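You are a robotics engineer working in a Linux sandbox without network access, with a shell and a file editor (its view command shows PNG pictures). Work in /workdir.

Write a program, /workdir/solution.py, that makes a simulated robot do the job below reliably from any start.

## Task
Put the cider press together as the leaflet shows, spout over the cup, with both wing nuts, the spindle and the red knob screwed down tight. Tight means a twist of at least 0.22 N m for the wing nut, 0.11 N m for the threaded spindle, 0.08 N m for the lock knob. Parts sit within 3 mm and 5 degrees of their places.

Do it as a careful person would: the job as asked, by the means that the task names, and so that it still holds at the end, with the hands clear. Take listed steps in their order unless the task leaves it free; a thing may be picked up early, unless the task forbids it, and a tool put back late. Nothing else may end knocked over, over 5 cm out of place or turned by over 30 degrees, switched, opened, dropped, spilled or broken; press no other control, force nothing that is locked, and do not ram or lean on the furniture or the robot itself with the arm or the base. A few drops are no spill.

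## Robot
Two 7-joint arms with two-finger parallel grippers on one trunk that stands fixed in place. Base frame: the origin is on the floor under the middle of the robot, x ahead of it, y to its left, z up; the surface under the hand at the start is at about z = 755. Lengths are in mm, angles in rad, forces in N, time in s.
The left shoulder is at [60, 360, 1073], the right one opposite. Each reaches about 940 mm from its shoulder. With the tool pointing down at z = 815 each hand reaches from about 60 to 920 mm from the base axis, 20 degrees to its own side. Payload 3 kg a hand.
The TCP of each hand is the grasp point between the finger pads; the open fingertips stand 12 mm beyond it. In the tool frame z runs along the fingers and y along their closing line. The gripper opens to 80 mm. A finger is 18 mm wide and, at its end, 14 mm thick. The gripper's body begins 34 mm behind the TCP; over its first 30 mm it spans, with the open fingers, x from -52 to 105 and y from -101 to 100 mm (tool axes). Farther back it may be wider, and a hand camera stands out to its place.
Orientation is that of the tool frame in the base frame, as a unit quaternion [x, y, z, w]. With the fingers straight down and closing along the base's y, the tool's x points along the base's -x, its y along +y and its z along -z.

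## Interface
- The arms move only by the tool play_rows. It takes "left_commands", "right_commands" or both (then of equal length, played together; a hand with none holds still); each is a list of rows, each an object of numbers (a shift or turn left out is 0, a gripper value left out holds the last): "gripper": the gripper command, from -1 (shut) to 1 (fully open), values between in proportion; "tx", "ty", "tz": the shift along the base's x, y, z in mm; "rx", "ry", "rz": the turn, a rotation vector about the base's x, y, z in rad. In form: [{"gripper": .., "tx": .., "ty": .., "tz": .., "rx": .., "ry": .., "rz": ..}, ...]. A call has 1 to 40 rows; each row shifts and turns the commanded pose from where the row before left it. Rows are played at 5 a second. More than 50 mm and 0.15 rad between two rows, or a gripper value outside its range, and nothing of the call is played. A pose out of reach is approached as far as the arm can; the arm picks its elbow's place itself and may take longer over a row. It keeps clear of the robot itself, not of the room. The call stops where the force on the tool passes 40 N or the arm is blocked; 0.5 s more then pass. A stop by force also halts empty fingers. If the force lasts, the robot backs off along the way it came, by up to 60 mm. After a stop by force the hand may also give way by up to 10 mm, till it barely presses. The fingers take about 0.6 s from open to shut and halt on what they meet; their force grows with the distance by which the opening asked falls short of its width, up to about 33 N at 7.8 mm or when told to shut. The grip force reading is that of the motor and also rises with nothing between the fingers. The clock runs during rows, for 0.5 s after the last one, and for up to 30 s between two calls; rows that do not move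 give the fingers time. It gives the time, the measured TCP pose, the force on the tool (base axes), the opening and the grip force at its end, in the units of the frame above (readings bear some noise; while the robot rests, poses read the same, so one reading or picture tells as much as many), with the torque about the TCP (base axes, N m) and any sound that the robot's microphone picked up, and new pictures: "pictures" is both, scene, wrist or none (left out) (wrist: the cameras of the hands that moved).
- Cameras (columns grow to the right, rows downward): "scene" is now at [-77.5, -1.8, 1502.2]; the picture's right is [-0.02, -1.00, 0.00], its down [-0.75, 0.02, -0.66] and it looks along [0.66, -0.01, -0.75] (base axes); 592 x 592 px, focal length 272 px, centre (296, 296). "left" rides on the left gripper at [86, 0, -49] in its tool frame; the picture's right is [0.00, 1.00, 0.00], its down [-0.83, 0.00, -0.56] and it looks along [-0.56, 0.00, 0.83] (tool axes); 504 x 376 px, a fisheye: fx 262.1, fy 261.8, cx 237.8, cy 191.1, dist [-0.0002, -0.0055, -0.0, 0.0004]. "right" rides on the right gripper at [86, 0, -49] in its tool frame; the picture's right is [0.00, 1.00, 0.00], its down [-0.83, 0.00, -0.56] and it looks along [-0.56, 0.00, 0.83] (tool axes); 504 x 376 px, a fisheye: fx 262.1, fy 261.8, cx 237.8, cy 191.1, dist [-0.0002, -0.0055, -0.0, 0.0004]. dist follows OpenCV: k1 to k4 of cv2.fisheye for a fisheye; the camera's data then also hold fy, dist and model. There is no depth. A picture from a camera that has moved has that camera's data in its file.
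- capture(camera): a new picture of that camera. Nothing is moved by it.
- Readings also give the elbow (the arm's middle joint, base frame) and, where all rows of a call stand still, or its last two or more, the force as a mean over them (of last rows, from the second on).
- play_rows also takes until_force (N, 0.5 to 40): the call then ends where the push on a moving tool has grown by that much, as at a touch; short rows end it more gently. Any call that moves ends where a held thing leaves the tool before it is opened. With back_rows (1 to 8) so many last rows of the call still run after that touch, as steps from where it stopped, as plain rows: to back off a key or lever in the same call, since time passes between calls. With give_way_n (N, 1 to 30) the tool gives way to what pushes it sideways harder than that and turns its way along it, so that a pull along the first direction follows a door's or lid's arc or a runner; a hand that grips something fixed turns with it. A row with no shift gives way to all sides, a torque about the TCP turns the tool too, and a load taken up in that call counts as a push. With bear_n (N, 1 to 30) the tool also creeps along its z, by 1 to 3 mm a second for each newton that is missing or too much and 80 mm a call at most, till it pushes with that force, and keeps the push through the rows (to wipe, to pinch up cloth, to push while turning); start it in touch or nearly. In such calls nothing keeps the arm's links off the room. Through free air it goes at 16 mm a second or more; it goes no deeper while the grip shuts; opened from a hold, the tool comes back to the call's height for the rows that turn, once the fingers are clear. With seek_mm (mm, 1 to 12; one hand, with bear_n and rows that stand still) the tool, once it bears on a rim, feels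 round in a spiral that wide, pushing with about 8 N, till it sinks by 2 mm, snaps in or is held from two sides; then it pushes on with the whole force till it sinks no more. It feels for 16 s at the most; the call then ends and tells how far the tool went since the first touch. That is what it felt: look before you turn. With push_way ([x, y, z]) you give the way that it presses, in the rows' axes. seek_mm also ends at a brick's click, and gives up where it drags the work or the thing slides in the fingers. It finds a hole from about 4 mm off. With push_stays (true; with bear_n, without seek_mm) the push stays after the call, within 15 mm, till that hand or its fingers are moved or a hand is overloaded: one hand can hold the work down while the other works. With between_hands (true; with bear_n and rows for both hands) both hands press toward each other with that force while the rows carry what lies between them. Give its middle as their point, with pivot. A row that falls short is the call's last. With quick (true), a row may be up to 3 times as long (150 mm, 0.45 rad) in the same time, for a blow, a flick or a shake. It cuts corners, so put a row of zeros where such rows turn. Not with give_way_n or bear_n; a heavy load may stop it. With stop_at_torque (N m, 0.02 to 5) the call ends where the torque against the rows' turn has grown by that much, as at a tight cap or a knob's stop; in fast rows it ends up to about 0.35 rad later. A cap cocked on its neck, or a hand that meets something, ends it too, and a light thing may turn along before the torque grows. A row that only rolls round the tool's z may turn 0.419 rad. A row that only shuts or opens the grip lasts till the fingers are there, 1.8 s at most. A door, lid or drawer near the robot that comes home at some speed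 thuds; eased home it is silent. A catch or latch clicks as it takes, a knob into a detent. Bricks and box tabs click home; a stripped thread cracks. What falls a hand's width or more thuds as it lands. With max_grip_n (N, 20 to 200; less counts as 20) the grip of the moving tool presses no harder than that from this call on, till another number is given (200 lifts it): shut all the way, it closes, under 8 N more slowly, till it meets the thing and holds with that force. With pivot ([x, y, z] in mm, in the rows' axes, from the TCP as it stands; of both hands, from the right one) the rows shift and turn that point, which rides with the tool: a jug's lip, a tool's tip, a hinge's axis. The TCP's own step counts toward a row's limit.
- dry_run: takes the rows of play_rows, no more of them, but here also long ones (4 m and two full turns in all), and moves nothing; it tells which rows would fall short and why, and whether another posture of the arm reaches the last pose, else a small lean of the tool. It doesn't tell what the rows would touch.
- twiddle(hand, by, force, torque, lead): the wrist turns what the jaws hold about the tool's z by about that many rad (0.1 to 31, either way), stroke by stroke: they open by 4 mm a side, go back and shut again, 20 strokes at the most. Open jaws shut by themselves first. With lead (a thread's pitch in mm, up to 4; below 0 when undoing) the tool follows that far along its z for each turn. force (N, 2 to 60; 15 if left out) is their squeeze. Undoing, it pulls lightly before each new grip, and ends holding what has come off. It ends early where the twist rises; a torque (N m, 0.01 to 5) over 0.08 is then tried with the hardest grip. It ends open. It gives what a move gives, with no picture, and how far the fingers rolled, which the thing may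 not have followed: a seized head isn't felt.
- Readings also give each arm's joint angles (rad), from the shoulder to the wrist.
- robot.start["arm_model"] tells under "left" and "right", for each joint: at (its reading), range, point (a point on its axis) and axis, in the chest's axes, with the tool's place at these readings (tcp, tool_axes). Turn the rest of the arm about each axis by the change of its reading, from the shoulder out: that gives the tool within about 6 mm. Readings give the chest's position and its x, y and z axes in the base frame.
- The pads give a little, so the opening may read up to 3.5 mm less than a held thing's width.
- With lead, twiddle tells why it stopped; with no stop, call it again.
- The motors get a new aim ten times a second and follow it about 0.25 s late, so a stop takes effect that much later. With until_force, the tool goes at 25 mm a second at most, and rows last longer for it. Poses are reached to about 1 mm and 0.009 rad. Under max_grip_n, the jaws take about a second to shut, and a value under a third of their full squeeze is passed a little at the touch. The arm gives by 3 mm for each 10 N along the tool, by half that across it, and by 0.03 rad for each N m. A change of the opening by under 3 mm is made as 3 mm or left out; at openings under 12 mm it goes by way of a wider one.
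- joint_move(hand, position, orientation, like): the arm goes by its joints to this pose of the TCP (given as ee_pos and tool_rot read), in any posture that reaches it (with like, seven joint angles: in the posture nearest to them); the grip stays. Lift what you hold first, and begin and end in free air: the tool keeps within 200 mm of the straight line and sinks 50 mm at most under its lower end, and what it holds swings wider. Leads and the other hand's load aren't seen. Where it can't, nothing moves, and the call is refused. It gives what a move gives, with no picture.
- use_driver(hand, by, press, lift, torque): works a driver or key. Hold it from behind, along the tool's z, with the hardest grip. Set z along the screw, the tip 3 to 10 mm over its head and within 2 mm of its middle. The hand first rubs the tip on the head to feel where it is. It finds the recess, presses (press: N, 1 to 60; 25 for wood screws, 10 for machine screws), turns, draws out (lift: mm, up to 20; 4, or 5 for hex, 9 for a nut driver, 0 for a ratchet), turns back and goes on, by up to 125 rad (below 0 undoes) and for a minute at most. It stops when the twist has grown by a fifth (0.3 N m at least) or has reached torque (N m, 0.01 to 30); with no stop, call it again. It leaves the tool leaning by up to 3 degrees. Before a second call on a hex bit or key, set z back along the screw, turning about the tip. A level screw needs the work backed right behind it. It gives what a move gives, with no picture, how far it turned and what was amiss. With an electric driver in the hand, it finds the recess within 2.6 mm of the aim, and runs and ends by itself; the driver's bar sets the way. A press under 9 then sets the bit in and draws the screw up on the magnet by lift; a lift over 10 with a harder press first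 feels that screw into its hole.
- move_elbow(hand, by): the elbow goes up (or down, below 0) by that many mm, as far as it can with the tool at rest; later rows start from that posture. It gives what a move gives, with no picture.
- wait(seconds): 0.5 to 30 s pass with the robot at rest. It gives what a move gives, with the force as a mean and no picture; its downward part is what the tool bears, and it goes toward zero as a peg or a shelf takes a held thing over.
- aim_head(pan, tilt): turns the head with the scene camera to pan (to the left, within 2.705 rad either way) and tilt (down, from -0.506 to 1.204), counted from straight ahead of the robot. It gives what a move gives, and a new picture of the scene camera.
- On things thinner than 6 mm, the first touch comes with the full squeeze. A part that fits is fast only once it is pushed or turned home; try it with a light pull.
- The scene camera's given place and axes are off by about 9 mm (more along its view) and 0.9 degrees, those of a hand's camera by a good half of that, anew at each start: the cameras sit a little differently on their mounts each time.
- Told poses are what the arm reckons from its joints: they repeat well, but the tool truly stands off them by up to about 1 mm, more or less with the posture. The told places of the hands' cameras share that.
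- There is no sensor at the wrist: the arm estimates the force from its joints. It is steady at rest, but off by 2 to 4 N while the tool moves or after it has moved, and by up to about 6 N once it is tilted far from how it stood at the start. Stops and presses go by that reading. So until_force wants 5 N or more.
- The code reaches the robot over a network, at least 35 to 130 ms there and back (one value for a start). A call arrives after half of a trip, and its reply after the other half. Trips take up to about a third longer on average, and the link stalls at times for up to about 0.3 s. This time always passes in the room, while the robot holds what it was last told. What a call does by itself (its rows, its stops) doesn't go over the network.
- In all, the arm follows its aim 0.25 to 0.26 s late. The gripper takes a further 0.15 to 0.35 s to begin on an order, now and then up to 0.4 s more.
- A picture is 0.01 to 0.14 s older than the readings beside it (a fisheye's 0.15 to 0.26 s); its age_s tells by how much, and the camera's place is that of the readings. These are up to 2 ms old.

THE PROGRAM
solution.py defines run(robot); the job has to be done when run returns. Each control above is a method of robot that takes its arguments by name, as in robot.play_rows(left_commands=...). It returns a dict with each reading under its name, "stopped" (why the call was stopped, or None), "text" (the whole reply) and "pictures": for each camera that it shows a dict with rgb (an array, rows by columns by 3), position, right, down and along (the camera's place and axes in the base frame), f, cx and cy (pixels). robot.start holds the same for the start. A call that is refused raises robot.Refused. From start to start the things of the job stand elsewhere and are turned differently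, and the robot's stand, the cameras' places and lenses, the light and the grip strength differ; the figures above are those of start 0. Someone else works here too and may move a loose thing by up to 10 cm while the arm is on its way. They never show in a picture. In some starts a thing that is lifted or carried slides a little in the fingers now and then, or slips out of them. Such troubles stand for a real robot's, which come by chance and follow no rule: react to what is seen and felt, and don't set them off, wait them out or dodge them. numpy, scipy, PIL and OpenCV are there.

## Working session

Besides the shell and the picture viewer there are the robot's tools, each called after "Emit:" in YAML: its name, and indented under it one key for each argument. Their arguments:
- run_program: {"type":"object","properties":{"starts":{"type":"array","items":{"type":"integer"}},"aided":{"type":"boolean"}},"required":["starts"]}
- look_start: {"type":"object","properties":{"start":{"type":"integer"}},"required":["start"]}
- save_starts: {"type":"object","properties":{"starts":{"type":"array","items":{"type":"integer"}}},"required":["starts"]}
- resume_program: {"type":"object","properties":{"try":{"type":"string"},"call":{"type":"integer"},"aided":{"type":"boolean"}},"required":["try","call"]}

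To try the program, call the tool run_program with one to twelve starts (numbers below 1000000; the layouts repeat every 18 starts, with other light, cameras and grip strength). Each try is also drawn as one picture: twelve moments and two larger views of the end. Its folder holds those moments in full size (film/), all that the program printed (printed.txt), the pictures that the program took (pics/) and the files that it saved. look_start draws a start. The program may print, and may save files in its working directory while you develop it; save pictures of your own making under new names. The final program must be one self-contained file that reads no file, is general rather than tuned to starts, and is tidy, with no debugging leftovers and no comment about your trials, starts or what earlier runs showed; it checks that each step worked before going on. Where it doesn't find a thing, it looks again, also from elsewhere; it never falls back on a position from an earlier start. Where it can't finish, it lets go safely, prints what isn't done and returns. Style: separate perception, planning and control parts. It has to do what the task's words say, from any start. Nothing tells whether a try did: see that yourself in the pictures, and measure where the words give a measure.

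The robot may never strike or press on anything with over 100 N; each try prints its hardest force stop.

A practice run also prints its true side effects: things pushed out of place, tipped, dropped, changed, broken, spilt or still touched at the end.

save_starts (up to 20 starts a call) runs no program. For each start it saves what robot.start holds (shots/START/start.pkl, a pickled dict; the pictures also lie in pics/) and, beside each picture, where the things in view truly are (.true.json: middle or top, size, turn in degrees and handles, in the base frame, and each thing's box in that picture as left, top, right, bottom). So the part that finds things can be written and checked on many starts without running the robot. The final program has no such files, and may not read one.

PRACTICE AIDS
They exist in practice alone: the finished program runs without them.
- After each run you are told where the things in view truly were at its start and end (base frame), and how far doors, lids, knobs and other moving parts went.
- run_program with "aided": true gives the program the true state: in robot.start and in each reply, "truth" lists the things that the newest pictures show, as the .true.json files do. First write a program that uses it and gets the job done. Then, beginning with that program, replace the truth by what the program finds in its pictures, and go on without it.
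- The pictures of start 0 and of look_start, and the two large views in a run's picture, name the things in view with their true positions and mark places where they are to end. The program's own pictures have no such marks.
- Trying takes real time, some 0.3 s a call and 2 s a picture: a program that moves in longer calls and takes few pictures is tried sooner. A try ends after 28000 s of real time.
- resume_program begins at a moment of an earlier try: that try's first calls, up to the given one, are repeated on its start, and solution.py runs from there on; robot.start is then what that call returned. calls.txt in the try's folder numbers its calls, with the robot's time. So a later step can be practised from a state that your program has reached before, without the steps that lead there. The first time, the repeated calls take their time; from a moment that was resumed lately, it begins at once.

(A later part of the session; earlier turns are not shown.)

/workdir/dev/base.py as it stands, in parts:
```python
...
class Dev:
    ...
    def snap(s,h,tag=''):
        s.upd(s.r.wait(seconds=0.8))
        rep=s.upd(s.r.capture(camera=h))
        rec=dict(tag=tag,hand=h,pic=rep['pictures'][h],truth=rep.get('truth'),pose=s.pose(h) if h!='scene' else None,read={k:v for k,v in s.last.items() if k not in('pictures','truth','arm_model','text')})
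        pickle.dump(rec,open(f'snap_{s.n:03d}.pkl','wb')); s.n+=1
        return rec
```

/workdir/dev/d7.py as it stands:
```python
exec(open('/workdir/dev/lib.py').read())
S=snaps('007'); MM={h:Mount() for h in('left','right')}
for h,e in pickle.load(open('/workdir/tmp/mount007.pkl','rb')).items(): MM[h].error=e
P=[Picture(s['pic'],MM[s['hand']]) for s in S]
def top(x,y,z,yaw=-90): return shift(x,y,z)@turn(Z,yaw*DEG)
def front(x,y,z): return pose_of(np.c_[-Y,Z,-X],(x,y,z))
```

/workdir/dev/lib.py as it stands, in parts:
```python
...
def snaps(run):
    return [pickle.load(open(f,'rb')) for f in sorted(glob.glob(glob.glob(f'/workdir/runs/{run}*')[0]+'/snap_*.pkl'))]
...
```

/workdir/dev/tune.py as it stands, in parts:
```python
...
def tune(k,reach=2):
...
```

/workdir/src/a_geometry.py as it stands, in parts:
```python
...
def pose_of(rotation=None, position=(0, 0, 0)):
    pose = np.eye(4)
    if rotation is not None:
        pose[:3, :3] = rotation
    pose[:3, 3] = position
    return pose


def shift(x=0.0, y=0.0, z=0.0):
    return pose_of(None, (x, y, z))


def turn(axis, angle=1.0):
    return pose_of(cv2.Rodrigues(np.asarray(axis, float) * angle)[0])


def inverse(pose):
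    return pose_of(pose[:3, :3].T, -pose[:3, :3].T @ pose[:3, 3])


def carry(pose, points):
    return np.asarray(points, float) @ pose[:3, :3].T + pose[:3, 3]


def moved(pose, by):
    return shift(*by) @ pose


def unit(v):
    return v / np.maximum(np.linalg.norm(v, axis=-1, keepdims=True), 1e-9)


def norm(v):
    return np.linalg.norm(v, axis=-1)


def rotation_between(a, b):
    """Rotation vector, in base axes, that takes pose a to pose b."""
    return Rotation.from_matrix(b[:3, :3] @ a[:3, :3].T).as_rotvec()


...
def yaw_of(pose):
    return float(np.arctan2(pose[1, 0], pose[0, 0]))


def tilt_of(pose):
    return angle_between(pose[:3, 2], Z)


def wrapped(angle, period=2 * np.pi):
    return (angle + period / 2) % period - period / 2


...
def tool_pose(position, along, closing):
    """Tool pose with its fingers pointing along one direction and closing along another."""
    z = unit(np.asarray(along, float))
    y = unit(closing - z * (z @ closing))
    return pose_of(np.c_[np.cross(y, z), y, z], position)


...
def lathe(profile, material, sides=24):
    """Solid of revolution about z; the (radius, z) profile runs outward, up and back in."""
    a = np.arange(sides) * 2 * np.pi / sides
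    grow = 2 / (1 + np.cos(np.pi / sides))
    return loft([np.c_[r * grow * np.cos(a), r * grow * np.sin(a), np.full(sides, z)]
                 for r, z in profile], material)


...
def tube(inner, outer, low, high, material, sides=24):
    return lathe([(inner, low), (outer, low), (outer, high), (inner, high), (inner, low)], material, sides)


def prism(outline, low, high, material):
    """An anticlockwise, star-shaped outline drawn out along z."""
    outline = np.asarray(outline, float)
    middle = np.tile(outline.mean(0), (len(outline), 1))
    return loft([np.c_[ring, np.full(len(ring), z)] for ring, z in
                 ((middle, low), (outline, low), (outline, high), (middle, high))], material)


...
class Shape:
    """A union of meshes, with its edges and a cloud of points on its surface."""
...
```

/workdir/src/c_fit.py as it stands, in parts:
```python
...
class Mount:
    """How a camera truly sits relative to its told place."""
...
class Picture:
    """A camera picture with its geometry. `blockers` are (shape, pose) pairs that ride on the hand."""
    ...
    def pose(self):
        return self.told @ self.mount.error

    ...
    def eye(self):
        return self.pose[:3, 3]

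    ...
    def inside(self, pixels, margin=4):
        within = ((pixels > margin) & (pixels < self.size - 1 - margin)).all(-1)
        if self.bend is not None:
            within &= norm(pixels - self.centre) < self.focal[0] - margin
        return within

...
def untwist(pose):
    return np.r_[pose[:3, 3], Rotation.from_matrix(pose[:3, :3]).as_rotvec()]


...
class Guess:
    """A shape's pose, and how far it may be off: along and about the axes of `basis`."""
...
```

```bash
cd /workdir
git init -q . 2>/dev/null; printf 'runs\nshots\ntmp\nstart0\npics\n' > .gitignore
mv src/c_fit.py src/c1_fit.py
cat > src/b_models.py <<'E'


# ======================================================================================
# Models: the parts (origin on the axis at the underside, z up) and the hand
# ======================================================================================

def ring_of(mesh, count):
    return [mesh.at(turn(Z, k * 2 * np.pi / count)) for k in range(count)]


def arc(x, y, radius, first, last, count):
    return [(x + radius * np.cos(a), y + radius * np.sin(a)) for a in np.linspace(first, last, count)]


POST_Y, SHOULDER_Z, STUD_TOP = 100.0, 190.0, 221.0
BEAM_TOP, BUSH_TOP = 22.0, 29.5
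CUP_X = -91.0
BOARD_HALF, BOARD_THICK = np.array([135.0, 400.0]), 12.0
STAND_AT, STAND_TOP = (20.0, -185.0), 64.0
PLATE = [(52.5, -51), (52.5, 51), (26, 117), (12, 122), (-12, 122), (-26, 117)]

SHAPES = {
    "board": Shape(box(-135, 135, -400, 400, -BOARD_THICK, 0, "board"), spacing=20),
    "stands": Shape(
        *[tube(6.6, 13.8, low, high, "board", 16).at(shift(*STAND_AT)) for low, high in ((0, 10.5), (56, STAND_TOP))],
        box(31, 38.6, -190.7, -179.3, 0, STAND_TOP - 0.1, "board"),
        tube(21.2, 23.5, 0, 20, "board").at(shift(-85, 255)),
        *[rod(2.8, 0, 8, "board", 12).at(shift(x, y)) for x, y in ((-85, -120), (-85, -200), (-95, -290))]),
    "frame": Shape(
        prism(PLATE + [(-x, -y) for x, y in PLATE], 0, 11.5, "paint"),
        prism([(-45, -33), (-45, 33)] + arc(CUP_X, 0, 33, 90 * DEG, 270 * DEG, 11), 0, 11, "paint"),
        tube(26.1, 29.7, 5, 13, "paint").at(shift(CUP_X)),
        lathe([(0, 5), (42.5, 5), (28, 29), (28, 56), (54, 56), (54, 67.7), (0, 67.7)], "paint", 32),
        box(-20.6, 20.6, -20.6, 20.6, 67, 67.8, "paint"),
        *ring_of(rod(12.4, 5, 20.4, "paint", 16).at(shift(0, POST_Y)), 2),
        *ring_of(lathe([(0, 15), (6.9, 15), (6.9, SHOULDER_Z), (3.7, SHOULDER_Z), (3.7, STUD_TOP - 0.5),
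                        (0, STUD_TOP - 0.5)], "steel", 16).at(shift(0, POST_Y)), 2)),
    "cup": Shape(
        lathe([(0, 0), (22.5, 0), (25, 3), (25, 38), (21.6, 38), (21.6, 4.7), (0, 4.7)], "enamel", 32),
        tube(21.6, 25.1, 38, 39.7, "blue", 32)),
    "strainer": Shape(
        lathe([(0, 0), (5.8, 1), (13, 6), (20, 18), (27.8, 18), (27.8, 26), (20.3, 26), (19, 18), (12, 7.5), (0, 3)],
              "steel", 32)),
    "pan": Shape(
        lathe([(0, 6.5), (59.6, 6.5), (59.6, 25.4), (56.4, 25.4), (56.4, 10), (0, 10)], "steel", 32),
        box(-20, 20, -20, 20, 0, 7, "steel"),
        box(-87.5, -55, -11.5, 11.5, 6.5, 9.9, "steel"),
        *[box(-87.5, -58, y - 1, y + 1, 9.9, 23.5, "steel") for y in (-10.5, 10.5)]),
    "cage": Shape(
        lathe([(0, 0), (45, 0), (45.2, 74.5), (38.4, 74.5), (38.4, 51), (0, 51)], "oak", 32),
        *[tube(44, 45.7, low, low + 8.7, "iron", 32) for low in (9.4, 54.4)]),
    "disc": Shape(
        rod(36.8, 0, 10, "beech", 32),
        lathe([(0, 9), (16.7, 9), (16.7, 11), (12.8, 12), (12.8, 36), (0, 36)], "iron")),
    "beam": Shape(
        box(-17.8, 17.8, -122, 122, 0, BEAM_TOP, "beech"),
        tube(6.3, 14.6, 21, BUSH_TOP - 0.5, "brass"),
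        *ring_of(rod(4.6, 21, BEAM_TOP + 0.1, "iron", 16).at(shift(0, POST_Y)), 2)),
    "nut": Shape(
        tube(4, 8.2, 0, 10.7, "brass", 16),
        *ring_of(prism([(7.5, 2.2), (12.4, 2.2), (20.5, 12.2), (20, 18.1), (17.4, 20.8), (12.2, 19.4), (7.5, 10.2)],
                       -1.5, 1.5, "brass").at(turn(X, 90 * DEG)), 2), spacing=2),
    "spindle": Shape(
        lathe([(0, 0), (3.5, 0), (5.5, 2), (5.5, 60), (0, 60)], "thread", 16),
        lathe([(0, 60), (13, 60), (13, 78), (4.8, 78), (4.8, 90), (3.3, 90), (3.3, 98.5), (0, 98.5)], "steel", 16),
        spacing=2.5),
    "wheel": Shape(
        lathe(arc(42, 6, 6, -np.pi, np.pi, 11), "iron", 32),
        tube(5.7, 12.3, 0, 12, "iron"),
        *ring_of(box(8, 40, -3, 3, 2.5, 9.3, "iron"), 3)),
    "knob": Shape(
        lathe([(0, 0), (8.5, 0), (8.5, 12.3), (13, 12.3), (14.8, 14), (14.8, 25.5), (12.5, 28), (0, 29)], "red"),
        spacing=2.5),
}

# The turn about z after which a part looks the same again (0: any turn).
PERIODS = {"board": 2 * np.pi, "frame": 2 * np.pi, "pan": 2 * np.pi, "beam": np.pi, "nut": np.pi,
           "wheel": 2 * np.pi / 3}

# Where each part belongs, in the frame's coordinates.
SEATS = {
    "cup": shift(CUP_X, 0, 10),
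    "strainer": shift(CUP_X, 0, 32),
    "pan": shift(0, 0, 62),
    "cage": shift(0, 0, 72),
    "disc": shift(0, 0, 123),
    "beam": shift(0, 0, SHOULDER_Z),
    "nut 1": shift(0, -POST_Y, SHOULDER_Z + BEAM_TOP),
    "nut 2": shift(0, POST_Y, SHOULDER_Z + BEAM_TOP),
    "spindle": shift(0, 0, 161),
    "wheel": shift(0, 0, 239),
    "knob": shift(0, 0, 251),
}


def kind_of(name):
    return name.split()[0]


def shape_of(name):
    return SHAPES[kind_of(name)]


CAMERA_ON_TOOL = pose_of(Rotation.from_rotvec([-0.4677, -0.4679, 1.5199]).as_matrix(), (86, 0, -49))
WIDE_OPEN = 80.0


def hand_boxes(opening):
    """The hand as boxes (low corner, high corner) in the tool frame; the first four are the fingers."""
    y = opening / 2
    return np.array([
        [(-9, y, -7), (9, y + 14, 12)], [(-9, -y - 14, -7), (9, -y, 12)],
        [(-10.5, y + 5, -34), (10.5, y + 25, -7)], [(-10.5, -y - 25, -34), (10.5, -y - 5, -7)],
        [(-22, -102, -50), (22, 102, -34)], [(-32, -102, -130), (32, 102, -50)],
        [(-52, -19, -92), (-30, 19, -48)], [(72, -15, -76), (106, 15, -39)], [(30, -6, -92), (76, 6, -56)],
        [(-46, -46, -200), (46, 46, -90)]], float)


def finger_shape(opening):
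    """What the hand's camera sees of the fingers."""
    side = turn(Z, 90 * DEG) @ turn(X, 90 * DEG)
    finger = [box(-8.3, 8.3, 0, 8.7, -6, 10, "pad"),
              prism([(8.7, -6), (13.7, -6), (14, 10), (8.7, 10)], -8.3, 8.3, "hand").at(side),
              prism([(8.7, -6), (16.2, -20.2), (23.4, -20.2), (13.7, -6)], -9.2, 9.2, "hand").at(side)]
    return Shape(*[m for mesh in finger for m in ring_of(mesh.at(shift(0, opening / 2)), 2)], spacing=10)


def hand_shape(opening):
    """What hides things from the hand's camera."""
    y = opening / 2
    finger = [box(-9, 9, y - 0.5, y + 15, -7, 11, "hand"), box(-11, 11, y + 6, y + 27, -36, -7, "hand")]
    return Shape(*[m for mesh in finger for m in ring_of(mesh, 2)], box(-24, 24, -103, 103, -100, -32, "hand"),
                 spacing=30)
E
cat > src/d1_arm.py <<'E'


# ======================================================================================
# Planning: the arms' kinematics, room to move, and paths
# ======================================================================================

class Arm:
    """Kinematics of one arm. All methods take any number of postures at once."""

    EASY = np.array([0.1, 0.0, 0.0, 1.9, 0.0, 1.3, -0.8])
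    PULL = np.array([0.10, 0.05, 0.25, 0.0, 0.15, 0.03, 0.03])
    BALL_RADII = np.array([75, 70, 70, 72, 72, 70, 68, 68, 68, 58, 58, 55, 52], float)

    def __init__(self, start, side):
        model = start["arm_model"][side]
        chest = pose_of(Rotation.from_matrix(np.array(start["chest axes"]).T).as_matrix(), start["chest position"])
        self.at = np.array(model["at"])
        self.points = carry(chest, model["point"])
        self.axes = unit(np.array(model["axis"]) @ chest[:3, :3].T)
        self.tool_at = chest @ pose_of(Rotation.from_matrix(np.array(model["tool_axes"]).T).as_matrix(), model["tcp"])
        self.low, self.high = np.array(model["range"]).T + [[0.08], [-0.08]]
        self.low[3], self.low[5] = 0.68, -0.25  # short of a straight elbow and of a folded wrist
        self.skews = np.array([np.cross(np.eye(3), a) for a in self.axes])
        self.shoulder = self.points[0]

    def links(self, q):
        """How each link has moved from where the model gives it."""
        change = (np.asarray(q) - self.at)[..., None, None]
        steps = np.zeros(change.shape[:-2] + (4, 4))
        steps[..., :3, :3] = np.eye(3) + np.sin(change) * self.skews + (1 - np.cos(change)) * (self.skews @ self.skews)
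        steps[..., :3, 3] = self.points - np.einsum("...ij,...j->...i", steps[..., :3, :3], self.points)
        steps[..., 3, 3] = 1
        for k in range(1, 7):
            steps[..., k, :, :] = steps[..., k - 1, :, :] @ steps[..., k, :, :]
        return steps

    def joints(self, q):
        """A point on each joint's axis, the axes, and the tool's pose."""
        links = self.links(q)
        turned = links[..., :3, :3]
        return (np.einsum("...ij,...j->...i", turned, self.points) + links[..., :3, 3],
                np.einsum("...ij,...j->...i", turned, self.axes), links[..., 6, :, :] @ self.tool_at)

    def tool(self, q):
        return self.joints(q)[2]

    def balls(self, q):
        """Middles of the balls that cover the arm from the shoulder to the wrist."""
        points, axes, tool = self.joints(q)
        shoulder, upper, elbow, wrist, last = (points[..., k, :] for k in (1, 2, 3, 5, 6))
        pin = axes[..., 5, :]
        along = unit(wrist - elbow)
        forearm = axes[..., 4, :] * np.sign((axes[..., 4, :] * along).sum(-1, keepdims=True))
        return np.stack([shoulder, (2 * shoulder + upper) / 3, (shoulder + 2 * upper) / 3, upper, elbow,
                         wrist - 330 * forearm, wrist - 230 * forearm, wrist - 115 * forearm, wrist,
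                         wrist + 65 * pin, wrist - 65 * pin, last, last - 40 * tool[..., :3, 2]], -2)

    def strain(self, q):
        """How awkward a posture is: near a joint's limit or far from the easy one."""
        limits = np.exp((self.low - q) / 0.2) + np.exp((q - self.high) / 0.2)
        return (self.PULL * (q - self.EASY) ** 2 + limits).sum(-1)

    def solve(self, goals, seeds, ease=1.0, rounds=45):
        """Postures that reach the tool poses, from these seeds, and whether each does."""
        q = np.array(seeds, float)
        for k in range(rounds):
            points, axes, tool = self.joints(q)
            miss = np.c_[(goals[:, :3, 3] - tool[:, :3, 3]) / 300,
                         Rotation.from_matrix(goals[:, :3, :3] @ tool[:, :3, :3].transpose(0, 2, 1)).as_rotvec()]
            slopes = np.concatenate([np.cross(axes, tool[:, None, :3, 3] - points) / 300, axes], -1)
            low, high = np.exp((self.low - q) / 0.2), np.exp((q - self.high) / 0.2)
            relax = -ease * (k < rounds - 6) * (2 * self.PULL * (q - self.EASY) + (high - low) / 0.2)
            give = 1 / (1 + 12 * (low + high))
            relax *= 0.6 * give
            weighed = slopes * give[..., None]
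            lack = miss - np.einsum("nj,njk->nk", relax, slopes)
            pull = np.linalg.solve(slopes.transpose(0, 2, 1) @ weighed + 2e-4 * np.eye(6), lack[..., None])
            step = relax + (weighed @ pull)[..., 0]
            q = np.clip(q + step / np.maximum(1, abs(step).max(1, keepdims=True) / 0.4), self.low, self.high)
        return q, norm(miss) < 0.003

    def postures(self, goals):
        """The easiest posture for each tool pose and its strain, which is infinite where it is out of reach."""
        goals = np.asarray(goals).reshape(-1, 4, 4)
        best, strains = np.tile(self.EASY, (len(goals), 1)), np.full(len(goals), np.inf)
        near = np.flatnonzero(norm(goals[:, :3, 3] - 207 * goals[:, :3, 2] - self.shoulder) < 805)
        if len(near):
            seeds = self.EASY + [(0, 0, 0, 0, bend, 0, roll) for bend, roll in
                                 ((0, -1.6), (0, 1.6), (1.3, -1.4), (1.3, 1.4), (-1.3, -1.4), (-1.3, 1.4))]
            q, reached = self.solve(np.repeat(goals[near], len(seeds), 0), np.tile(seeds, (len(near), 1)))
            strain = np.where(reached, self.strain(q), np.inf).reshape(len(near), -1)
            pick = strain.argmin(1)
            best[near], strains[near] = q.reshape(len(near), -1, 7)[np.arange(len(near)), pick], strain.min(1)
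        return best, strains

    def follow(self, q, goal):
        """The posture that a straight move from q to the tool pose ends in, or None."""
        found, reached = self.solve(goal[None], [q], ease=0, rounds=15)
        return found[0] if reached[0] and abs(found[0] - q).max() < 1.3 else None


def box_distances(points, boxes):
    """Distance of each point from each box; negative inside."""
    beyond = np.maximum(boxes[:, 0] - points[:, None], points[:, None] - boxes[:, 1])
    return norm(np.maximum(beyond, 0)) + np.minimum(beyond.max(-1), 0)


def box_outlines(boxes, count=5):
    """Points along the edges of each box."""
    grid = np.array([p for p in itertools.product(np.linspace(0, 1, count), repeat=3)
                     if sum(v in (0, 1) for v in p) >= 2])
    return (boxes[:, None, 0] + grid * (boxes[:, 1] - boxes[:, 0])[:, None]).reshape(-1, 3)


class Room:
    """What an arm has to keep clear of: table, board, the things on them, the leaflet and the other arm."""

    FAR = 60.0

    def __init__(self, things, table, other_balls):
        self.table, self.other_balls = table, other_balls
        self.from_board = inverse(things["board"]) if "board" in things else None
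        clouds = [carry(pose, shape_of(name).cloud) for name, pose in things.items() if name != "board"]
        self.cloud = np.concatenate(clouds + [[(0, 0, 0)]])
        self.tree = cKDTree(self.cloud)

    def floor_gap(self, points):
        """Distance of each point from the table, the board, and the space behind it where the leaflet stands."""
        gap = points[:, 2] - self.table
        if self.from_board is None:
            return gap - 260
        boxes = np.array([[(*-BOARD_HALF, -50), (*BOARD_HALF, 0)], [(255, -20, -50), (600, 470, 90)],
                          [(280, -20, -50), (600, 470, 180)], [(305, -20, -50), (600, 470, 265)]])
        return np.minimum(gap, box_distances(carry(self.from_board, points), boxes).min(1))

    def hand_gaps(self, tool, opening):
        """Room round the fingers and round the rest of the hand."""
        boxes = hand_boxes(opening)
        gaps = np.minimum(self.floor_gap(carry(tool, box_outlines(boxes))).reshape(len(boxes), -1).min(1), self.FAR)
        local = carry(inverse(tool), self.cloud)
        local = local[((local > (-85, -135, -230)) & (local < (140, 135, 45))).all(1)]
        if len(local):
            gaps = np.minimum(gaps, box_distances(local, boxes).min(0))
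        others = box_distances(carry(inverse(tool), self.other_balls[:, :3]), boxes).min(1) - self.other_balls[:, 3]
        return gaps[:4].min(), min(gaps[4:].min(), others.min())

    def arm_gap(self, arm, q):
        balls, radii = arm.balls(q)[3:], arm.BALL_RADII[3:]
        gaps = np.minimum(self.floor_gap(balls), self.tree.query(balls, distance_upper_bound=150)[0])
        others = (norm(balls[:, None] - self.other_balls[:, :3]) - self.other_balls[:, 3]).min(1)
        return (np.minimum(gaps, others) - radii).min()

    def load_gap(self, shape, pose):
        points = carry(pose, shape.cloud[::3])
        return min(self.floor_gap(points).min(), self.tree.query(points, distance_upper_bound=25)[0].min())

    def gap(self, arm, q, opening, load=None):
        """The least room round the arm, its hand and the (shape, pose in the hand) that it carries."""
        tool = arm.tool(q)
        gap = min(*self.hand_gaps(tool, opening), self.arm_gap(arm, q))
        return min(gap, self.load_gap(load[0], tool @ load[1])) if load else gap


def plan_path(arm, room, first, last, opening, load=None):
    """Postures to pass on the way from one to another, with straight joint moves between them; or None."""
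    def gap_at(q):
        return room.gap(arm, q, opening, load)

    def clear(a, b):
        ends = min(gap_at(a), gap_at(b))
        count = int(abs(b - a).max() / 0.04 + norm(arm.tool(a)[:3, 3] - arm.tool(b)[:3, 3]) / 25) + 2
        shares = np.random.default_rng(0).permutation(np.linspace(0, 1, count + 1)[1:-1])
        return all(gap_at(a + s * (b - a)) >= min(ends - 1.5, 18) for s in shares)

    def raised(q, height):
        tool = arm.tool(q)
        if tool[2, 3] > height - 10:
            return q
        for inward in (0, 40, 100):
            goal = moved(tool, (height - tool[2, 3]) * Z + inward * unit((arm.shoulder - tool[:3, 3]) * (1, 1, 0)))
            found = arm.follow(q, goal)
            if found is not None:
                return found
        return q

    if clear(first, last):
        return [last]
    for height in room.table + np.array([130, 200, 280, 340, 400, 480]):
        up, down = raised(first, height), raised(last, height)
        if clear(first, up) and clear(down, last):
            middle = raised((up + down) / 2, height + 60)
            for between in ([], [middle], [np.r_[arm.EASY[:6] - (0, 0.3, 0, 0, 0, 0), middle[6]]]):
                chain = [up, *between, down]
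                if all(clear(a, b) for a, b in zip(chain, chain[1:])):
                    chain = [first, *chain, last]
                    return [b for a, b in zip(chain, chain[1:]) if abs(b - a).max() > 1e-6]
    return None
E
cat > tmp/t.py <<'E'
exec(open('/workdir/dev/lib.py').read())
s=pickle.load(open('shots/11/start.pkl','rb'))
S=snaps('007')
for h in('left','right'):
    a=Arm(s,h)
    E=[a.tool(np.array(x['read'][h+'_joint angles']))[:3,3]-x['pose'][0] for x in S if x['hand']==h]
    print(np.abs(E).max(0))
    G=np.array([pose_of(x['pose'][1],x['pose'][0]) for x in S if x['hand']==h])
    t=time.time();q,st=a.postures(G);print(time.time()-t,st)
    for k in (0,3,5,7,13): print(q[k],[x for x in S if x['hand']==h][k]['read'][h+'_joint angles'])
a=Arm(s,'right')
for z in (790,900,1000,1040):
    xs=np.arange(700,900,5.);q,st=a.postures([tool_pose((x,-360,z),-Z,Y) for x in xs]);print(z,xs[np.isfinite(st)].max()-60,xs[st<1].max()-60)
E
python3 tmp/t.py
```

```text
[0.92 0.67 0.6 ]
0.03290700912475586 [0.06 0.13 0.5  0.56 0.05  inf 0.14 0.73 0.31 0.04 0.49 0.44 0.06 2.09 0.15 0.08 1.13]
[0.25 0.32 0.02 1.97 0.01 0.93 0.26] [0.216, 0.323, 0.054, 1.969, 0.002, 0.927, 0.265]
[ 0.23  0.22 -0.03  2.43 -0.96  0.1   1.14] [0.593, 0.227, -0.372, 2.464, -0.71, 0.042, 0.953]
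[ 0.    1.14 -0.01  0.68  0.01  1.91  0.01] [0.098, 1.171, -0.269, 0.62, 0.22, 1.93, -0.056]
[ 0.46  0.27 -0.28  2.37  1.25 -0.04 -1.05] [0.044, 0.227, -0.024, 2.519, 0.075, -0.138, -0.052]
[-0.94 -0.81  1.81  2.8   1.96  0.43 -0.87] [2.084, 0.586, -1.271, 2.754, 2.018, 0.222, -1.052]
[1.05 1.05 1.07]
0.04357504844665527 [0.09 0.03 0.02 0.22 1.07  inf 0.27 1.16 0.38 0.06 0.06 0.13 0.31 0.09 0.51 0.05  inf 0.18 0.46 0.07 0.46 0.27 0.21 0.31 1.35]
[0.48 0.13 0.13 1.81 0.03 1.27 0.6 ] [0.339, 0.134, 0.283, 1.808, 0.007, 1.265, 0.616]
[0.61 0.31 0.06 1.57 0.06 1.29 1.35] [0.506, 0.312, 0.182, 1.569, 0.019, 1.288, 1.372]
[0.29 0.94 0.35 0.68 0.1  1.91 1.07] [0.347, 1.026, 0.262, 0.438, 0.155, 1.991, 1.061]
[-0.69 -0.5   1.47  2.6  -0.33  0.11  1.22] [0.195, -0.054, 0.545, 2.492, -1.269, 0.45, 1.864]
[ 0.06  0.75 -0.03  1.44  0.04  1.51  0.02] [-0.141, 0.768, 0.234, 1.44, -0.122, 1.517, 0.119]
790 795.0 795.0
900 800.0 800.0
1000 790.0 785.0
1040 780.0 780.0
```

```bash
cd /workdir; cat > src/e1_hand.py <<'E'


# ======================================================================================
# Control: one hand's moves, grip and camera
# ======================================================================================

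class Setback(Exception):
    """A step did not work out; it may be tried again."""


class Link:
    """The robot and its newest readings."""

    def __init__(self, robot):
        self.robot, self.readings = robot, dict(robot.start)

    def call(self, control, **arguments):
        try:
            reply = getattr(self.robot, control)(**arguments)
        except self.robot.Refused as refusal:
            raise Setback(f"{control} was refused: {refusal}") from None
        self.readings.update(reply)
        return reply


class Hand:
    """One arm with its gripper and camera. Its poses agree with the places that its camera is told to have."""

    def __init__(self, link, side):
        self.link, self.side = link, side
        self.arm = Arm(link.robot.start, side)
        self.mount = Mount()
        self.offset = np.zeros(3)
        self.pictured = None
        self.note_camera(Picture(link.robot.start["pictures"][side], self.mount), 1.0)

    def reading(self, what):
        return np.array(self.link.readings[f"{self.side}_{what}"], float)

    @property
    def pose(self):
        if self.pictured is not None:
            return self.pictured
        return pose_of(Rotation.from_quat(self.reading("tool_rot")).as_matrix(), self.reading("ee_pos") + self.offset)

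    @property
    def posture(self):
        return self.reading("joint angles")

    @property
    def opening(self):
        return float(self.reading("opening"))

    @property
    def force(self):
        return self.reading("wrist_force")

    def note_camera(self, picture, weight):
        self.pictured = picture.told @ inverse(CAMERA_ON_TOOL)
        self.offset += weight * (self.pictured[:3, 3] - self.reading("ee_pos") - self.offset)

    def act(self, control, **arguments):
        self.pictured = None
        return self.link.call(control, **arguments)

    def rows(self, steps, opening=None, **options):
        """Plays rows of (shift, rotation vector); gives the reason if they were stopped."""
        rows = [dict(zip(("tx", "ty", "tz", "rx", "ry", "rz"), map(float, step))) for step in steps]
        if opening is not None:
            rows[0]["gripper"] = float(np.clip(2 * opening / WIDE_OPEN - 1, -1, 1))
        for k in range(0, len(rows), 40):
            stopped = self.act("play_rows", **{f"{self.side}_commands": rows[k:k + 40]}, **options)["stopped"]
            if stopped:
                return stopped
        return None

    def line(self, goal, speed=200.0, **options):
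        """Moves straight to a pose; gives the reason if it was stopped."""
        step = np.r_[goal[:3, 3] - self.pose[:3, 3], rotation_between(self.pose, goal)]
        count = int(max(norm(step[:3]) / (speed / 5), norm(step[3:]) / 0.13)) + 1
        return self.rows([step / count] * count, **options)

    def slide(self, by, speed=200.0, **options):
        return self.line(moved(self.pose, by), speed, **options)

    def swing(self, posture, goal=None):
        """Moves by the joints to a posture, whose exact tool pose may be given."""
        goal = self.arm.tool(posture) if goal is None else goal
        return self.act("joint_move", hand=self.side, position=(goal[:3, 3] - self.offset).tolist(),
                        orientation=Rotation.from_matrix(goal[:3, :3]).as_quat().tolist(),
                        like=posture.tolist())["stopped"]

    def grip(self, opening, **options):
        return self.rows([np.zeros(6)], opening, **options)

    def rest(self, seconds=0.5):
        self.link.call("wait", seconds=seconds)

    def look(self):
        self.rest()
        picture = Picture(self.link.call("capture", camera=self.side)["pictures"][self.side], self.mount)
        self.note_camera(picture, 0.3)
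        picture.blockers = [(hand_shape(self.opening), self.pose)]
        return picture
E
cat > dev/exp.py <<'E'


# ---------------- dev helpers
import pickle, time, os
np.set_printoptions(precision=2,suppress=True,linewidth=200)
_call=Link.call
_N=[0,0]
def _logged(self,control,**a):
    r=_call(self,control,**a)
    _N[1]+=1
    if control=='capture':
        h=a['camera']; R=self.readings
        pickle.dump(dict(tag=TAG[0],hand=h,pic=r['pictures'][h],truth=r.get('truth'),read={k:v for k,v in R.items() if k not in('pictures','truth','arm_model','text')}),open(f'snap_{_N[0]:03d}.pkl','wb')); _N[0]+=1
    if VERBOSE[0] and control not in('capture','wait') or r.get('stopped'):
        skip=('_ee_pos','_tool_rot','_wrist','_opening','_finger','_joint angles','_elbow','chest','head pan','time_s','joints allow')
        extra=[l for l in r['text'].split('\n') if not any(s in l.split(':')[0] for s in skip)]
        h=a.get('hand') or ('left' if 'left_commands' in a else 'right'); R=self.readings
        print(f"  #{_N[1]} {R['time_s']} {control} {h[0]} {R[h+'_ee_pos']} F{R[h+'_wrist_force']} T{R[h+'_wrist_torque']} o{R[h+'_opening']} g{R[h+'_finger_force']}",*extra)
    return r
Link.call=_logged
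TAG=['']; VERBOSE=[False]
def truth(link,*names):
    r=link.robot.wait(seconds=.5)
    for t in link.readings.get('truth') or []:
        if any(n in t['name'] for n in names): print('   TRUE',t['name'],t['centre'],t['yaw'],t['tilt'])
class Lab:
    "start 11 with known poses"
    def __init__(s,robot,mounts=True):
        s.link=Link(robot); s.H={h:Hand(s.link,h) for h in('left','right')}
        for h,e in pickle.load(open('/workdir/tmp/mount007.pkl','rb')).items(): s.H[h].mount.error=e
        names=['board','frame','beam','wheel','cup','strainer','pan','cage','disc','nut 1','nut 2','knob','spindle']
        s.T=dict(zip(names,pickle.load(open('/workdir/tmp/tune.pkl','rb'))[1])); s.T['board']=shift(615,-20.5,767); s.T['stands']=s.T['board']
        s.T['frame']=moved(s.T['frame'],(0,0,-1))
    def room(s,h,without=()):
        o=s.H['left' if h.side=='right' else 'right']; a=o.arm
        b=np.r_[np.c_[a.balls(o.posture),a.BALL_RADII],[[*carry(o.pose,(0,y,-60)),80] for y in(-60,60)]]
        return Room({k:v for k,v in s.T.items() if k not in without},755,b)
    def go(s,h,goal,without=(),load=None):
        q,st=h.arm.postures(goal); assert np.isfinite(st[0]),'reach'
        room=s.room(h,without)
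        path=plan_path(h.arm,room,h.posture,q[0],h.opening,load); assert path,'path'
        for k,p in enumerate(path):
            h.swing(p,goal if k==len(path)-1 else None)
        print('go',len(path),'strain %.2f gap %.0f'%(st[0],room.gap(h.arm,q[0],h.opening,load)),'dq',h.posture-q[0],'err',h.pose[:3,3]-goal[:3,3],rotation_between(goal,h.pose)*1000)
    def see(s,h,name,spread=(2,2,.5,.003,.003,.05)):
        TAG[0]=name; p=h.look(); g=Guess(shape_of(name),s.T[name],spread)
        fit([g],[p],others=[(shape_of(k),v) for k,v in s.T.items() if k not in(name,'board')]); print('see',name,g.pose[:3,3],np.round([yaw_of(g.pose)/DEG,tilt_of(g.pose)/DEG],2)); s.T[name]=g.pose; return p
    def held(s,h,name,rel,spread=(2,.3,2,.02,.1,.02)):
        TAG[0]='held '+name; p=h.look(); g=Guess(shape_of(name),h.pose@rel,spread,h.pose); fit([g],[p])
        new=inverse(h.pose)@g.pose; d=untwist(new@inverse(rel)); print('held',name,d[:3],d[3:]/DEG); return new
E
cat > dev/build.sh <<'E'
#!/bin/sh
cd /workdir; cat src/*.py "$@" > solution.py; python3 -m py_compile solution.py
E
chmod +x dev/build.sh
cat > dev/x1.py <<'E'
def place_beam(L):
    R=L.H['right']; T=L.T
    L.go(L.H['left'],tool_pose((400,560,1100),-Z,Y))
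    B=T['beam']
    g=tool_pose(carry(B,(0,0,13)),-Z,X)
    L.go(R,moved(g,(0,0,90))); L.see(R,'beam'); B=T['beam']
    g=tool_pose(carry(B,(0,0,13)),-Z,B[:3,0])
    VERBOSE[0]=True
    R.line(moved(g,(0,0,25))); R.line(g,opening=55,until_force=10); print(R.pose[:3,3]-g[:3,3]); R.look(); print(R.pose[:3,3]-g[:3,3])
    R.grip(0); rel=inverse(R.pose)@B
    R.slide((0,0,60)); rel=L.held(R,'beam',rel)
    del T['beam']
    goal=T['frame']@SEATS['beam']@inverse(rel)
    L.go(R,moved(goal,(0,0,60)),load=(SHAPES['beam'],rel))
    L.see(R,'frame'); rel=L.held(R,'beam',rel)
    goal=T['frame']@SEATS['beam']@inverse(rel)
    R.line(moved(goal,(0,0,35)),100); R.look(); d=goal[:3,3]-R.pose[:3,3]; print('err',d,rotation_between(R.pose,goal)*1000)
    R.line(moved(goal,(0,0,34))); R.look(); d=goal[:3,3]-R.pose[:3,3]; print('err',d,rotation_between(R.pose,goal)*1000)
    R.line(moved(goal,(0,0,-4)),until_force=8); R.look(); print('left',goal[:3,3]-R.pose[:3,3]); truth(L.link,'beam','frame')
    R.grip(55); R.slide((0,0,60)); T['beam']=T['frame']@SEATS['beam']; L.see(R,'beam',(2,2,2,.02,.02,.02)); truth(L.link,'beam','frame')
def run(robot):
    L=Lab(robot); place_beam(L)
E
dev/build.sh dev/exp.py dev/x1.py
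```

```text
(no output)
```

Emit:
run_program:
  starts: [11]
  aided: true

```text
start 11: the program ran to its end; ended at 34 s after 34 calls; force stops 0; side effects: none; picture: runs/008_start11/film.png
truly, at the start (base frame, mm): enamel juice cup middle [530.0, 145.0, 787.0], turned -90.0 degrees; cup strainer middle [456.0, 232.0, 768.0], turned 171.0 degrees; spouted pan middle [662.0, 190.0, 786.0], turned -90.0 degrees; slatted cage middle [699.0, 358.0, 804.0], turned 153.0 degrees; pressing disc middle [473.0, 368.0, 785.0], turned 31.0 degrees; cross beam middle [720.0, -290.0, 790.0], turned -90.0 degrees; hand wheel middle [620.0, -335.0, 785.0], turned -90.0 degrees; wing nut middle [453.0, -199.0, 763.0], turned -133.0 degrees; wing nut middle [438.0, -262.0, 763.0], turned 154.0 degrees; threaded spindle middle [580.0, -187.0, 778.0], turned 101.0 degrees; lock knob middle [484.0, -143.0, 782.0], turned -1.0 degrees; press frame middle [618.0, -20.0, 877.0], turned -90.0 degrees; cider making board middle [615.0, -20.0, 793.0], turned -90.0 degrees
truly, at the end (base frame, mm): enamel juice cup middle [530.0, 145.0, 787.0], turned -90.0 degrees; cup strainer middle [456.0, 232.0, 768.0], turned 171.0 degrees; spouted pan middle [662.0, 190.0, 786.0], turned -90.0 degrees; slatted cage middle [699.0, 358.0, 804.0], turned 153.0 degrees; pressing disc middle [473.0, 368.0, 785.0], turned 31.0 degrees; cross beam middle [650.0, -20.0, 972.0], turned -91.0 degrees; hand wheel middle [620.0, -335.0, 785.0], turned -90.0 degrees; wing nut middle [453.0, -199.0, 763.0], turned -133.0 degrees; wing nut middle [438.0, -262.0, 763.0], turned 154.0 degrees; threaded spindle middle [580.0, -187.0, 778.0], turned 101.0 degrees; lock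 knob middle [484.0, -143.0, 782.0], turned -1.0 degrees; press frame middle [618.0, -20.0, 877.0], turned -90.0 degrees; cider making board middle [615.0, -20.0, 793.0], turned -90.0 degrees; leaflet middle [940.0, 232.0, 888.0], turned -87.0 degrees
go 1 strain 0.15 gap 60 dq [ 0.01 -0.   -0.01 -0.   -0.01  0.    0.  ] err [-0.12  0.35  0.27] [ 2.  4. -4.]
go 1 strain 0.34 gap 60 dq [-0.   -0.01  0.01  0.01 -0.01 -0.01  0.  ] err [-0.29  0.3   0.07] [-1.41 -1.41  0.  ]
see beam [ 720.63 -290.9   775.79] [-0.03  0.52]
  #5 6.8 play_rows r [720.2, -290.0, 813.6] F[-0.8, -0.8, -2.0] T[0.15, -0.02, 0.03] o79.9 g0.0
  #6 8.4 play_rows r [719.9, -290.0, 789.7] F[0.4, -1.6, -0.4] T[0.15, 0.1, 0.09] o55.1 g0.0
[0.16 0.01 0.73]
[ 0.1  -0.3   0.93]
  #9 11.1 play_rows r [719.9, -289.8, 789.8] F[-0.7, -2.0, -0.6] T[0.23, 0.03, 0.04] o35.9 g25.5 left_mean force: [-0.48, -0.67, -0.68] right_mean force: [-0.53, -2.05, -0.52]
  #10 12.2 play_rows r [719.0, -290.2, 849.4] F[-1.1, -1.2, -2.6] T[0.2, -0.03, -0.1] o35.9 g26.1
held beam [-0.22 -0.23  0.38] [ 0.26 -0.1  -0.02]
  #13 14.4 joint_move r [717.7, -289.3, 885.5] F[-0.8, -2.9, -2.3] T[0.4, -0.12, -0.01] o35.9 g25.9
  #14 16.6 joint_move r [562.6, -308.4, 1290.0] F[-0.4, -0.2, -2.2] T[0.14, 0.07, 0.07] o35.9 g26.4
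  #15 19.3 joint_move r [650.1, -19.3, 1031.4] F[-0.4, 0.8, -1.7] T[0.12, 0.1, 0.07] o35.9 g25.2
go 3 strain 0.98 gap 60 dq [-0.02 -0.02  0.04  0.   -0.04 -0.01  0.02] err [0.02 0.36 0.01] [-3.89  0.8   4.09]
see frame [650.77 -21.44 766.93] [-0.37  0.17]
held beam [ 0.2   0.05 -0.1 ] [-0.12 -0.09 -0.07]
  #20 22.5 play_rows r [649.8, -19.5, 1005.8] F[-0.7, -1.1, -1.8] T[0.2, -0.11, 0.08] o35.9 g25.7
err [ -0.09  -0.45 -34.79] [-0.72 -1.75  4.86]
  #23 24.3 play_rows r [650.0, -20.9, 1005.3] F[-0.9, -1.0, -1.8] T[0.19, -0.09, 0.12] o35.9 g25.7
err [ -0.15   0.41 -34.12] [-1.57  6.62 -3.79]
  #26 27.8 play_rows r [650.2, -20.1, 971.8] F[-0.3, -2.7, -0.4] T[0.43, -0.01, 0.0] o35.9 g26.4 stopped in row 1 (right hand): the force on the tool changed by as much as was asked; the commanded pose now lies on the row's line, as far along as the tool got
left [-0.44 -0.49 -0.52]
   TRUE cross beam [650.0, -20.0, 972.0] -91.0 0
   TRUE press frame [618.0, -20.0, 877.0] -90.0 0
  #29 31.1 play_rows r [650.2, -20.1, 971.8] F[-0.2, -2.4, -0.1] T[0.28, 0.0, 0.01] o55.1 g0.1 left_mean force: [-0.18, 0.35, -0.02] right_mean force: [-0.26, -2.35, -0.13]
  #30 32.0 play_rows r [649.9, -20.0, 1031.7] F[-0.1, -1.7, -0.9] T[0.16, 0.14, 0.05] o55.1 g0.1
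see beam [650.53 -21.14 957.86] [-0.5   0.53]
   TRUE cross beam [650.0, -20.0, 972.0] -91.0 0
   TRUE press frame [618.0, -20.0, 877.0] -90.0 0
```

```bash
cd /workdir; cat $(ls -d runs/* | tail -1)/printed.txt | cut -c1-330
```

```text
go 1 strain 0.15 gap 60 dq [ 0.01 -0.   -0.01 -0.   -0.01  0.    0.  ] err [-0.12  0.35  0.27] [ 2.  4. -4.]
go 1 strain 0.34 gap 60 dq [-0.   -0.01  0.01  0.01 -0.01 -0.01  0.  ] err [-0.29  0.3   0.07] [-1.41 -1.41  0.  ]
see beam [ 720.63 -290.9   775.79] [-0.03  0.52]
  #5 6.8 play_rows r [720.2, -290.0, 813.6] F[-0.8, -0.8, -2.0] T[0.15, -0.02, 0.03] o79.9 g0.0
  #6 8.4 play_rows r [719.9, -290.0, 789.7] F[0.4, -1.6, -0.4] T[0.15, 0.1, 0.09] o55.1 g0.0
[0.16 0.01 0.73]
[ 0.1  -0.3   0.93]
  #9 11.1 play_rows r [719.9, -289.8, 789.8] F[-0.7, -2.0, -0.6] T[0.23, 0.03, 0.04] o35.9 g25.5 left_mean force: [-0.48, -0.67, -0.68] right_mean force: [-0.53, -2.05, -0.52]
  #10 12.2 play_rows r [719.0, -290.2, 849.4] F[-1.1, -1.2, -2.6] T[0.2, -0.03, -0.1] o35.9 g26.1
held beam [-0.22 -0.23  0.38] [ 0.26 -0.1  -0.02]
  #13 14.4 joint_move r [717.7, -289.3, 885.5] F[-0.8, -2.9, -2.3] T[0.4, -0.12, -0.01] o35.9 g25.9
  #14 16.6 joint_move r [562.6, -308.4, 1290.0] F[-0.4, -0.2, -2.2] T[0.14, 0.07, 0.07] o35.9 g26.4
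  #15 19.3 joint_move r [650.1, -19.3, 1031.4] F[-0.4, 0.8, -1.7] T[0.12, 0.1, 0.07] o35.9 g25.2
go 3 strain 0.98 gap 60 dq [-0.02 -0.02  0.04  0.   -0.04 -0.01  0.02] err [0.02 0.36 0.01] [-3.89  0.8   4.09]
see frame [650.77 -21.44 766.93] [-0.37  0.17]
held beam [ 0.2   0.05 -0.1 ] [-0.12 -0.09 -0.07]
  #20 22.5 play_rows r [649.8, -19.5, 1005.8] F[-0.7, -1.1, -1.8] T[0.2, -0.11, 0.08] o35.9 g25.7
err [ -0.09  -0.45 -34.79] [-0.72 -1.75  4.86]
  #23 24.3 play_rows r [650.0, -20.9, 1005.3] F[-0.9, -1.0, -1.8] T[0.19, -0.09, 0.12] o35.9 g25.7
err [ -0.15   0.41 -34.12] [-1.57  6.62 -3.79]
  #26 27.8 play_rows r [650.2, -20.1, 971.8] F[-0.3, -2.7, -0.4] T[0.43, -0.01, 0.0] o35.9 g26.4 stopped in row 1 (right hand): the force on the tool changed by as much as was asked; the commanded pose now lies on the row's line, as far along as the tool got
left [-0.44 -0.49 -0.52]
   TRUE cross beam [650.0, -20.0, 972.0] -91.0 0
   TRUE press frame [618.0, -20.0, 877.0] -90.0 0
  #29 31.1 play_rows r [650.2, -20.1, 971.8] F[-0.2, -2.4, -0.1] T[0.28, 0.0, 0.01] o55.1 g0.1 left_mean force: [-0.18, 0.35, -0.02] right_mean force: [-0.26, -2.35, -0.13]
  #30 32.0 play_rows r [649.9, -20.0, 1031.7] F[-0.1, -1.7, -0.9] T[0.16, 0.14, 0.05] o55.1 g0.1
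see beam [650.53 -21.14 957.86] [-0.5   0.53]
   TRUE cross beam [650.0, -20.0, 972.0] -91.0 0
   TRUE press frame [618.0, -20.0, 877.0] -90.0 0
```

```bash
cd /workdir; python3 - <<'E'
s=open('dev/exp.py').read()
s=s.replace("        s.link=Link(robot); s.H","""        if 'arm_model' not in robot.start or not robot.start.get('pictures',{}).get('left'):
            now=dict(robot.start); s0=pickle.load(open('/workdir/shots/11/start.pkl','rb'))
            class P:
                start=s0; Refused=robot.Refused
                def __getattr__(s,k): return getattr(robot,k)
            s.link=Link(P()); s.H={h:Hand(s.link,h) for h in('left','right')}; s.link.call('wait',seconds=.5)
            for h in s.H.values(): h.pictured=None
        else: s.link=Link(robot); s.H""")
s=s.replace("    r=link.robot.wait(seconds=.5)\n","    r=link.call('wait',seconds=.5)\n")
open('dev/exp.py','w').write(s)
E
cat > dev/x2.py <<'E'
def side(L,tag):
    TAG[0]=tag; L.H['left'].look(); truth(L.link,'nut','frame','spindle','knob','wheel')
def run(robot):
    print([k for k in robot.start])
    L=Lab(robot); R=L.H['right']; Lf=L.H['left']; T=L.T; T['beam']=T['frame']@SEATS['beam']
    R.grip(60)
    N=T['nut 1']; up=unit(N[:3,2]*(1,1,0))
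    def grasp(N):
        up=unit(N[:3,2]*(1,1,0)); p=carry(N,(0,0,15)); p[2]=755+13.7
        return tool_pose(p,-Z,np.cross(-Z,up))
    g=grasp(N)
    L.go(R,moved(g,(0,0,70))); L.see(R,'nut 1',(2,2,.5,.05,.05,.1)); N=T['nut 1']; g=grasp(N)
    VERBOSE[0]=True
    R.line(moved(g,(0,0,20))); R.line(g,until_force=10); R.grip(0); rel=inverse(R.pose)@N; print(rel)
    R.slide((0,0,60)); rel=L.held(R,'nut 1',rel,(2,.3,2,.05,.1,.2)); print(rel); del T['nut 1']
    S=T['frame']@shift(0,-100,221)
    goal=S@turn(Z,np.pi/2)@inverse(rel)
    if goal[0,2]<0: goal=S@turn(Z,-np.pi/2)@inverse(rel)
    VERBOSE[0]=False
    L.go(R,moved(goal,(-30,0,40)),load=(SHAPES['nut'],rel))
    cam=pose_of(tool_pose((0,0,0),unit(np.array([-.3,-1,-.25])),np.array([1,-.3,0]))[:3,:3]@turn(Z,np.pi/2)[:3,:3],carry(S,(50,150,45)))
    for c in (cam,cam@turn(Z,np.pi)):
        try: L.go(Lf,c@inverse(CAMERA_ON_TOOL)); break
        except AssertionError as e: print(e)
    VERBOSE[0]=True
    L.see(R,'frame'); rel=L.held(R,'nut 1',rel,(1,.3,1,.03,.05,.05))
    S=T['frame']@shift(0,-100,221); goal=S@turn(Z,wrapped(yaw_of(R.pose@rel)-yaw_of(S)))@inverse(rel)
    R.line(moved(goal,(0,0,5)),100); R.look(); print('err',goal[:3,3]-R.pose[:3,3]); side(L,'above')
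    R.line(moved(goal,(0,0,-10)),until_force=6); L.held(R,'nut 1',rel); print('left',goal[:3,3]-R.pose[:3,3]); side(L,'down')
    R.grip(55); side(L,'open'); R.slide(-50*R.pose[:3,2]+10*Z); R.look(); side(L,'away')
E
dev/build.sh dev/exp.py dev/x2.py
```

```text
(no output)
```

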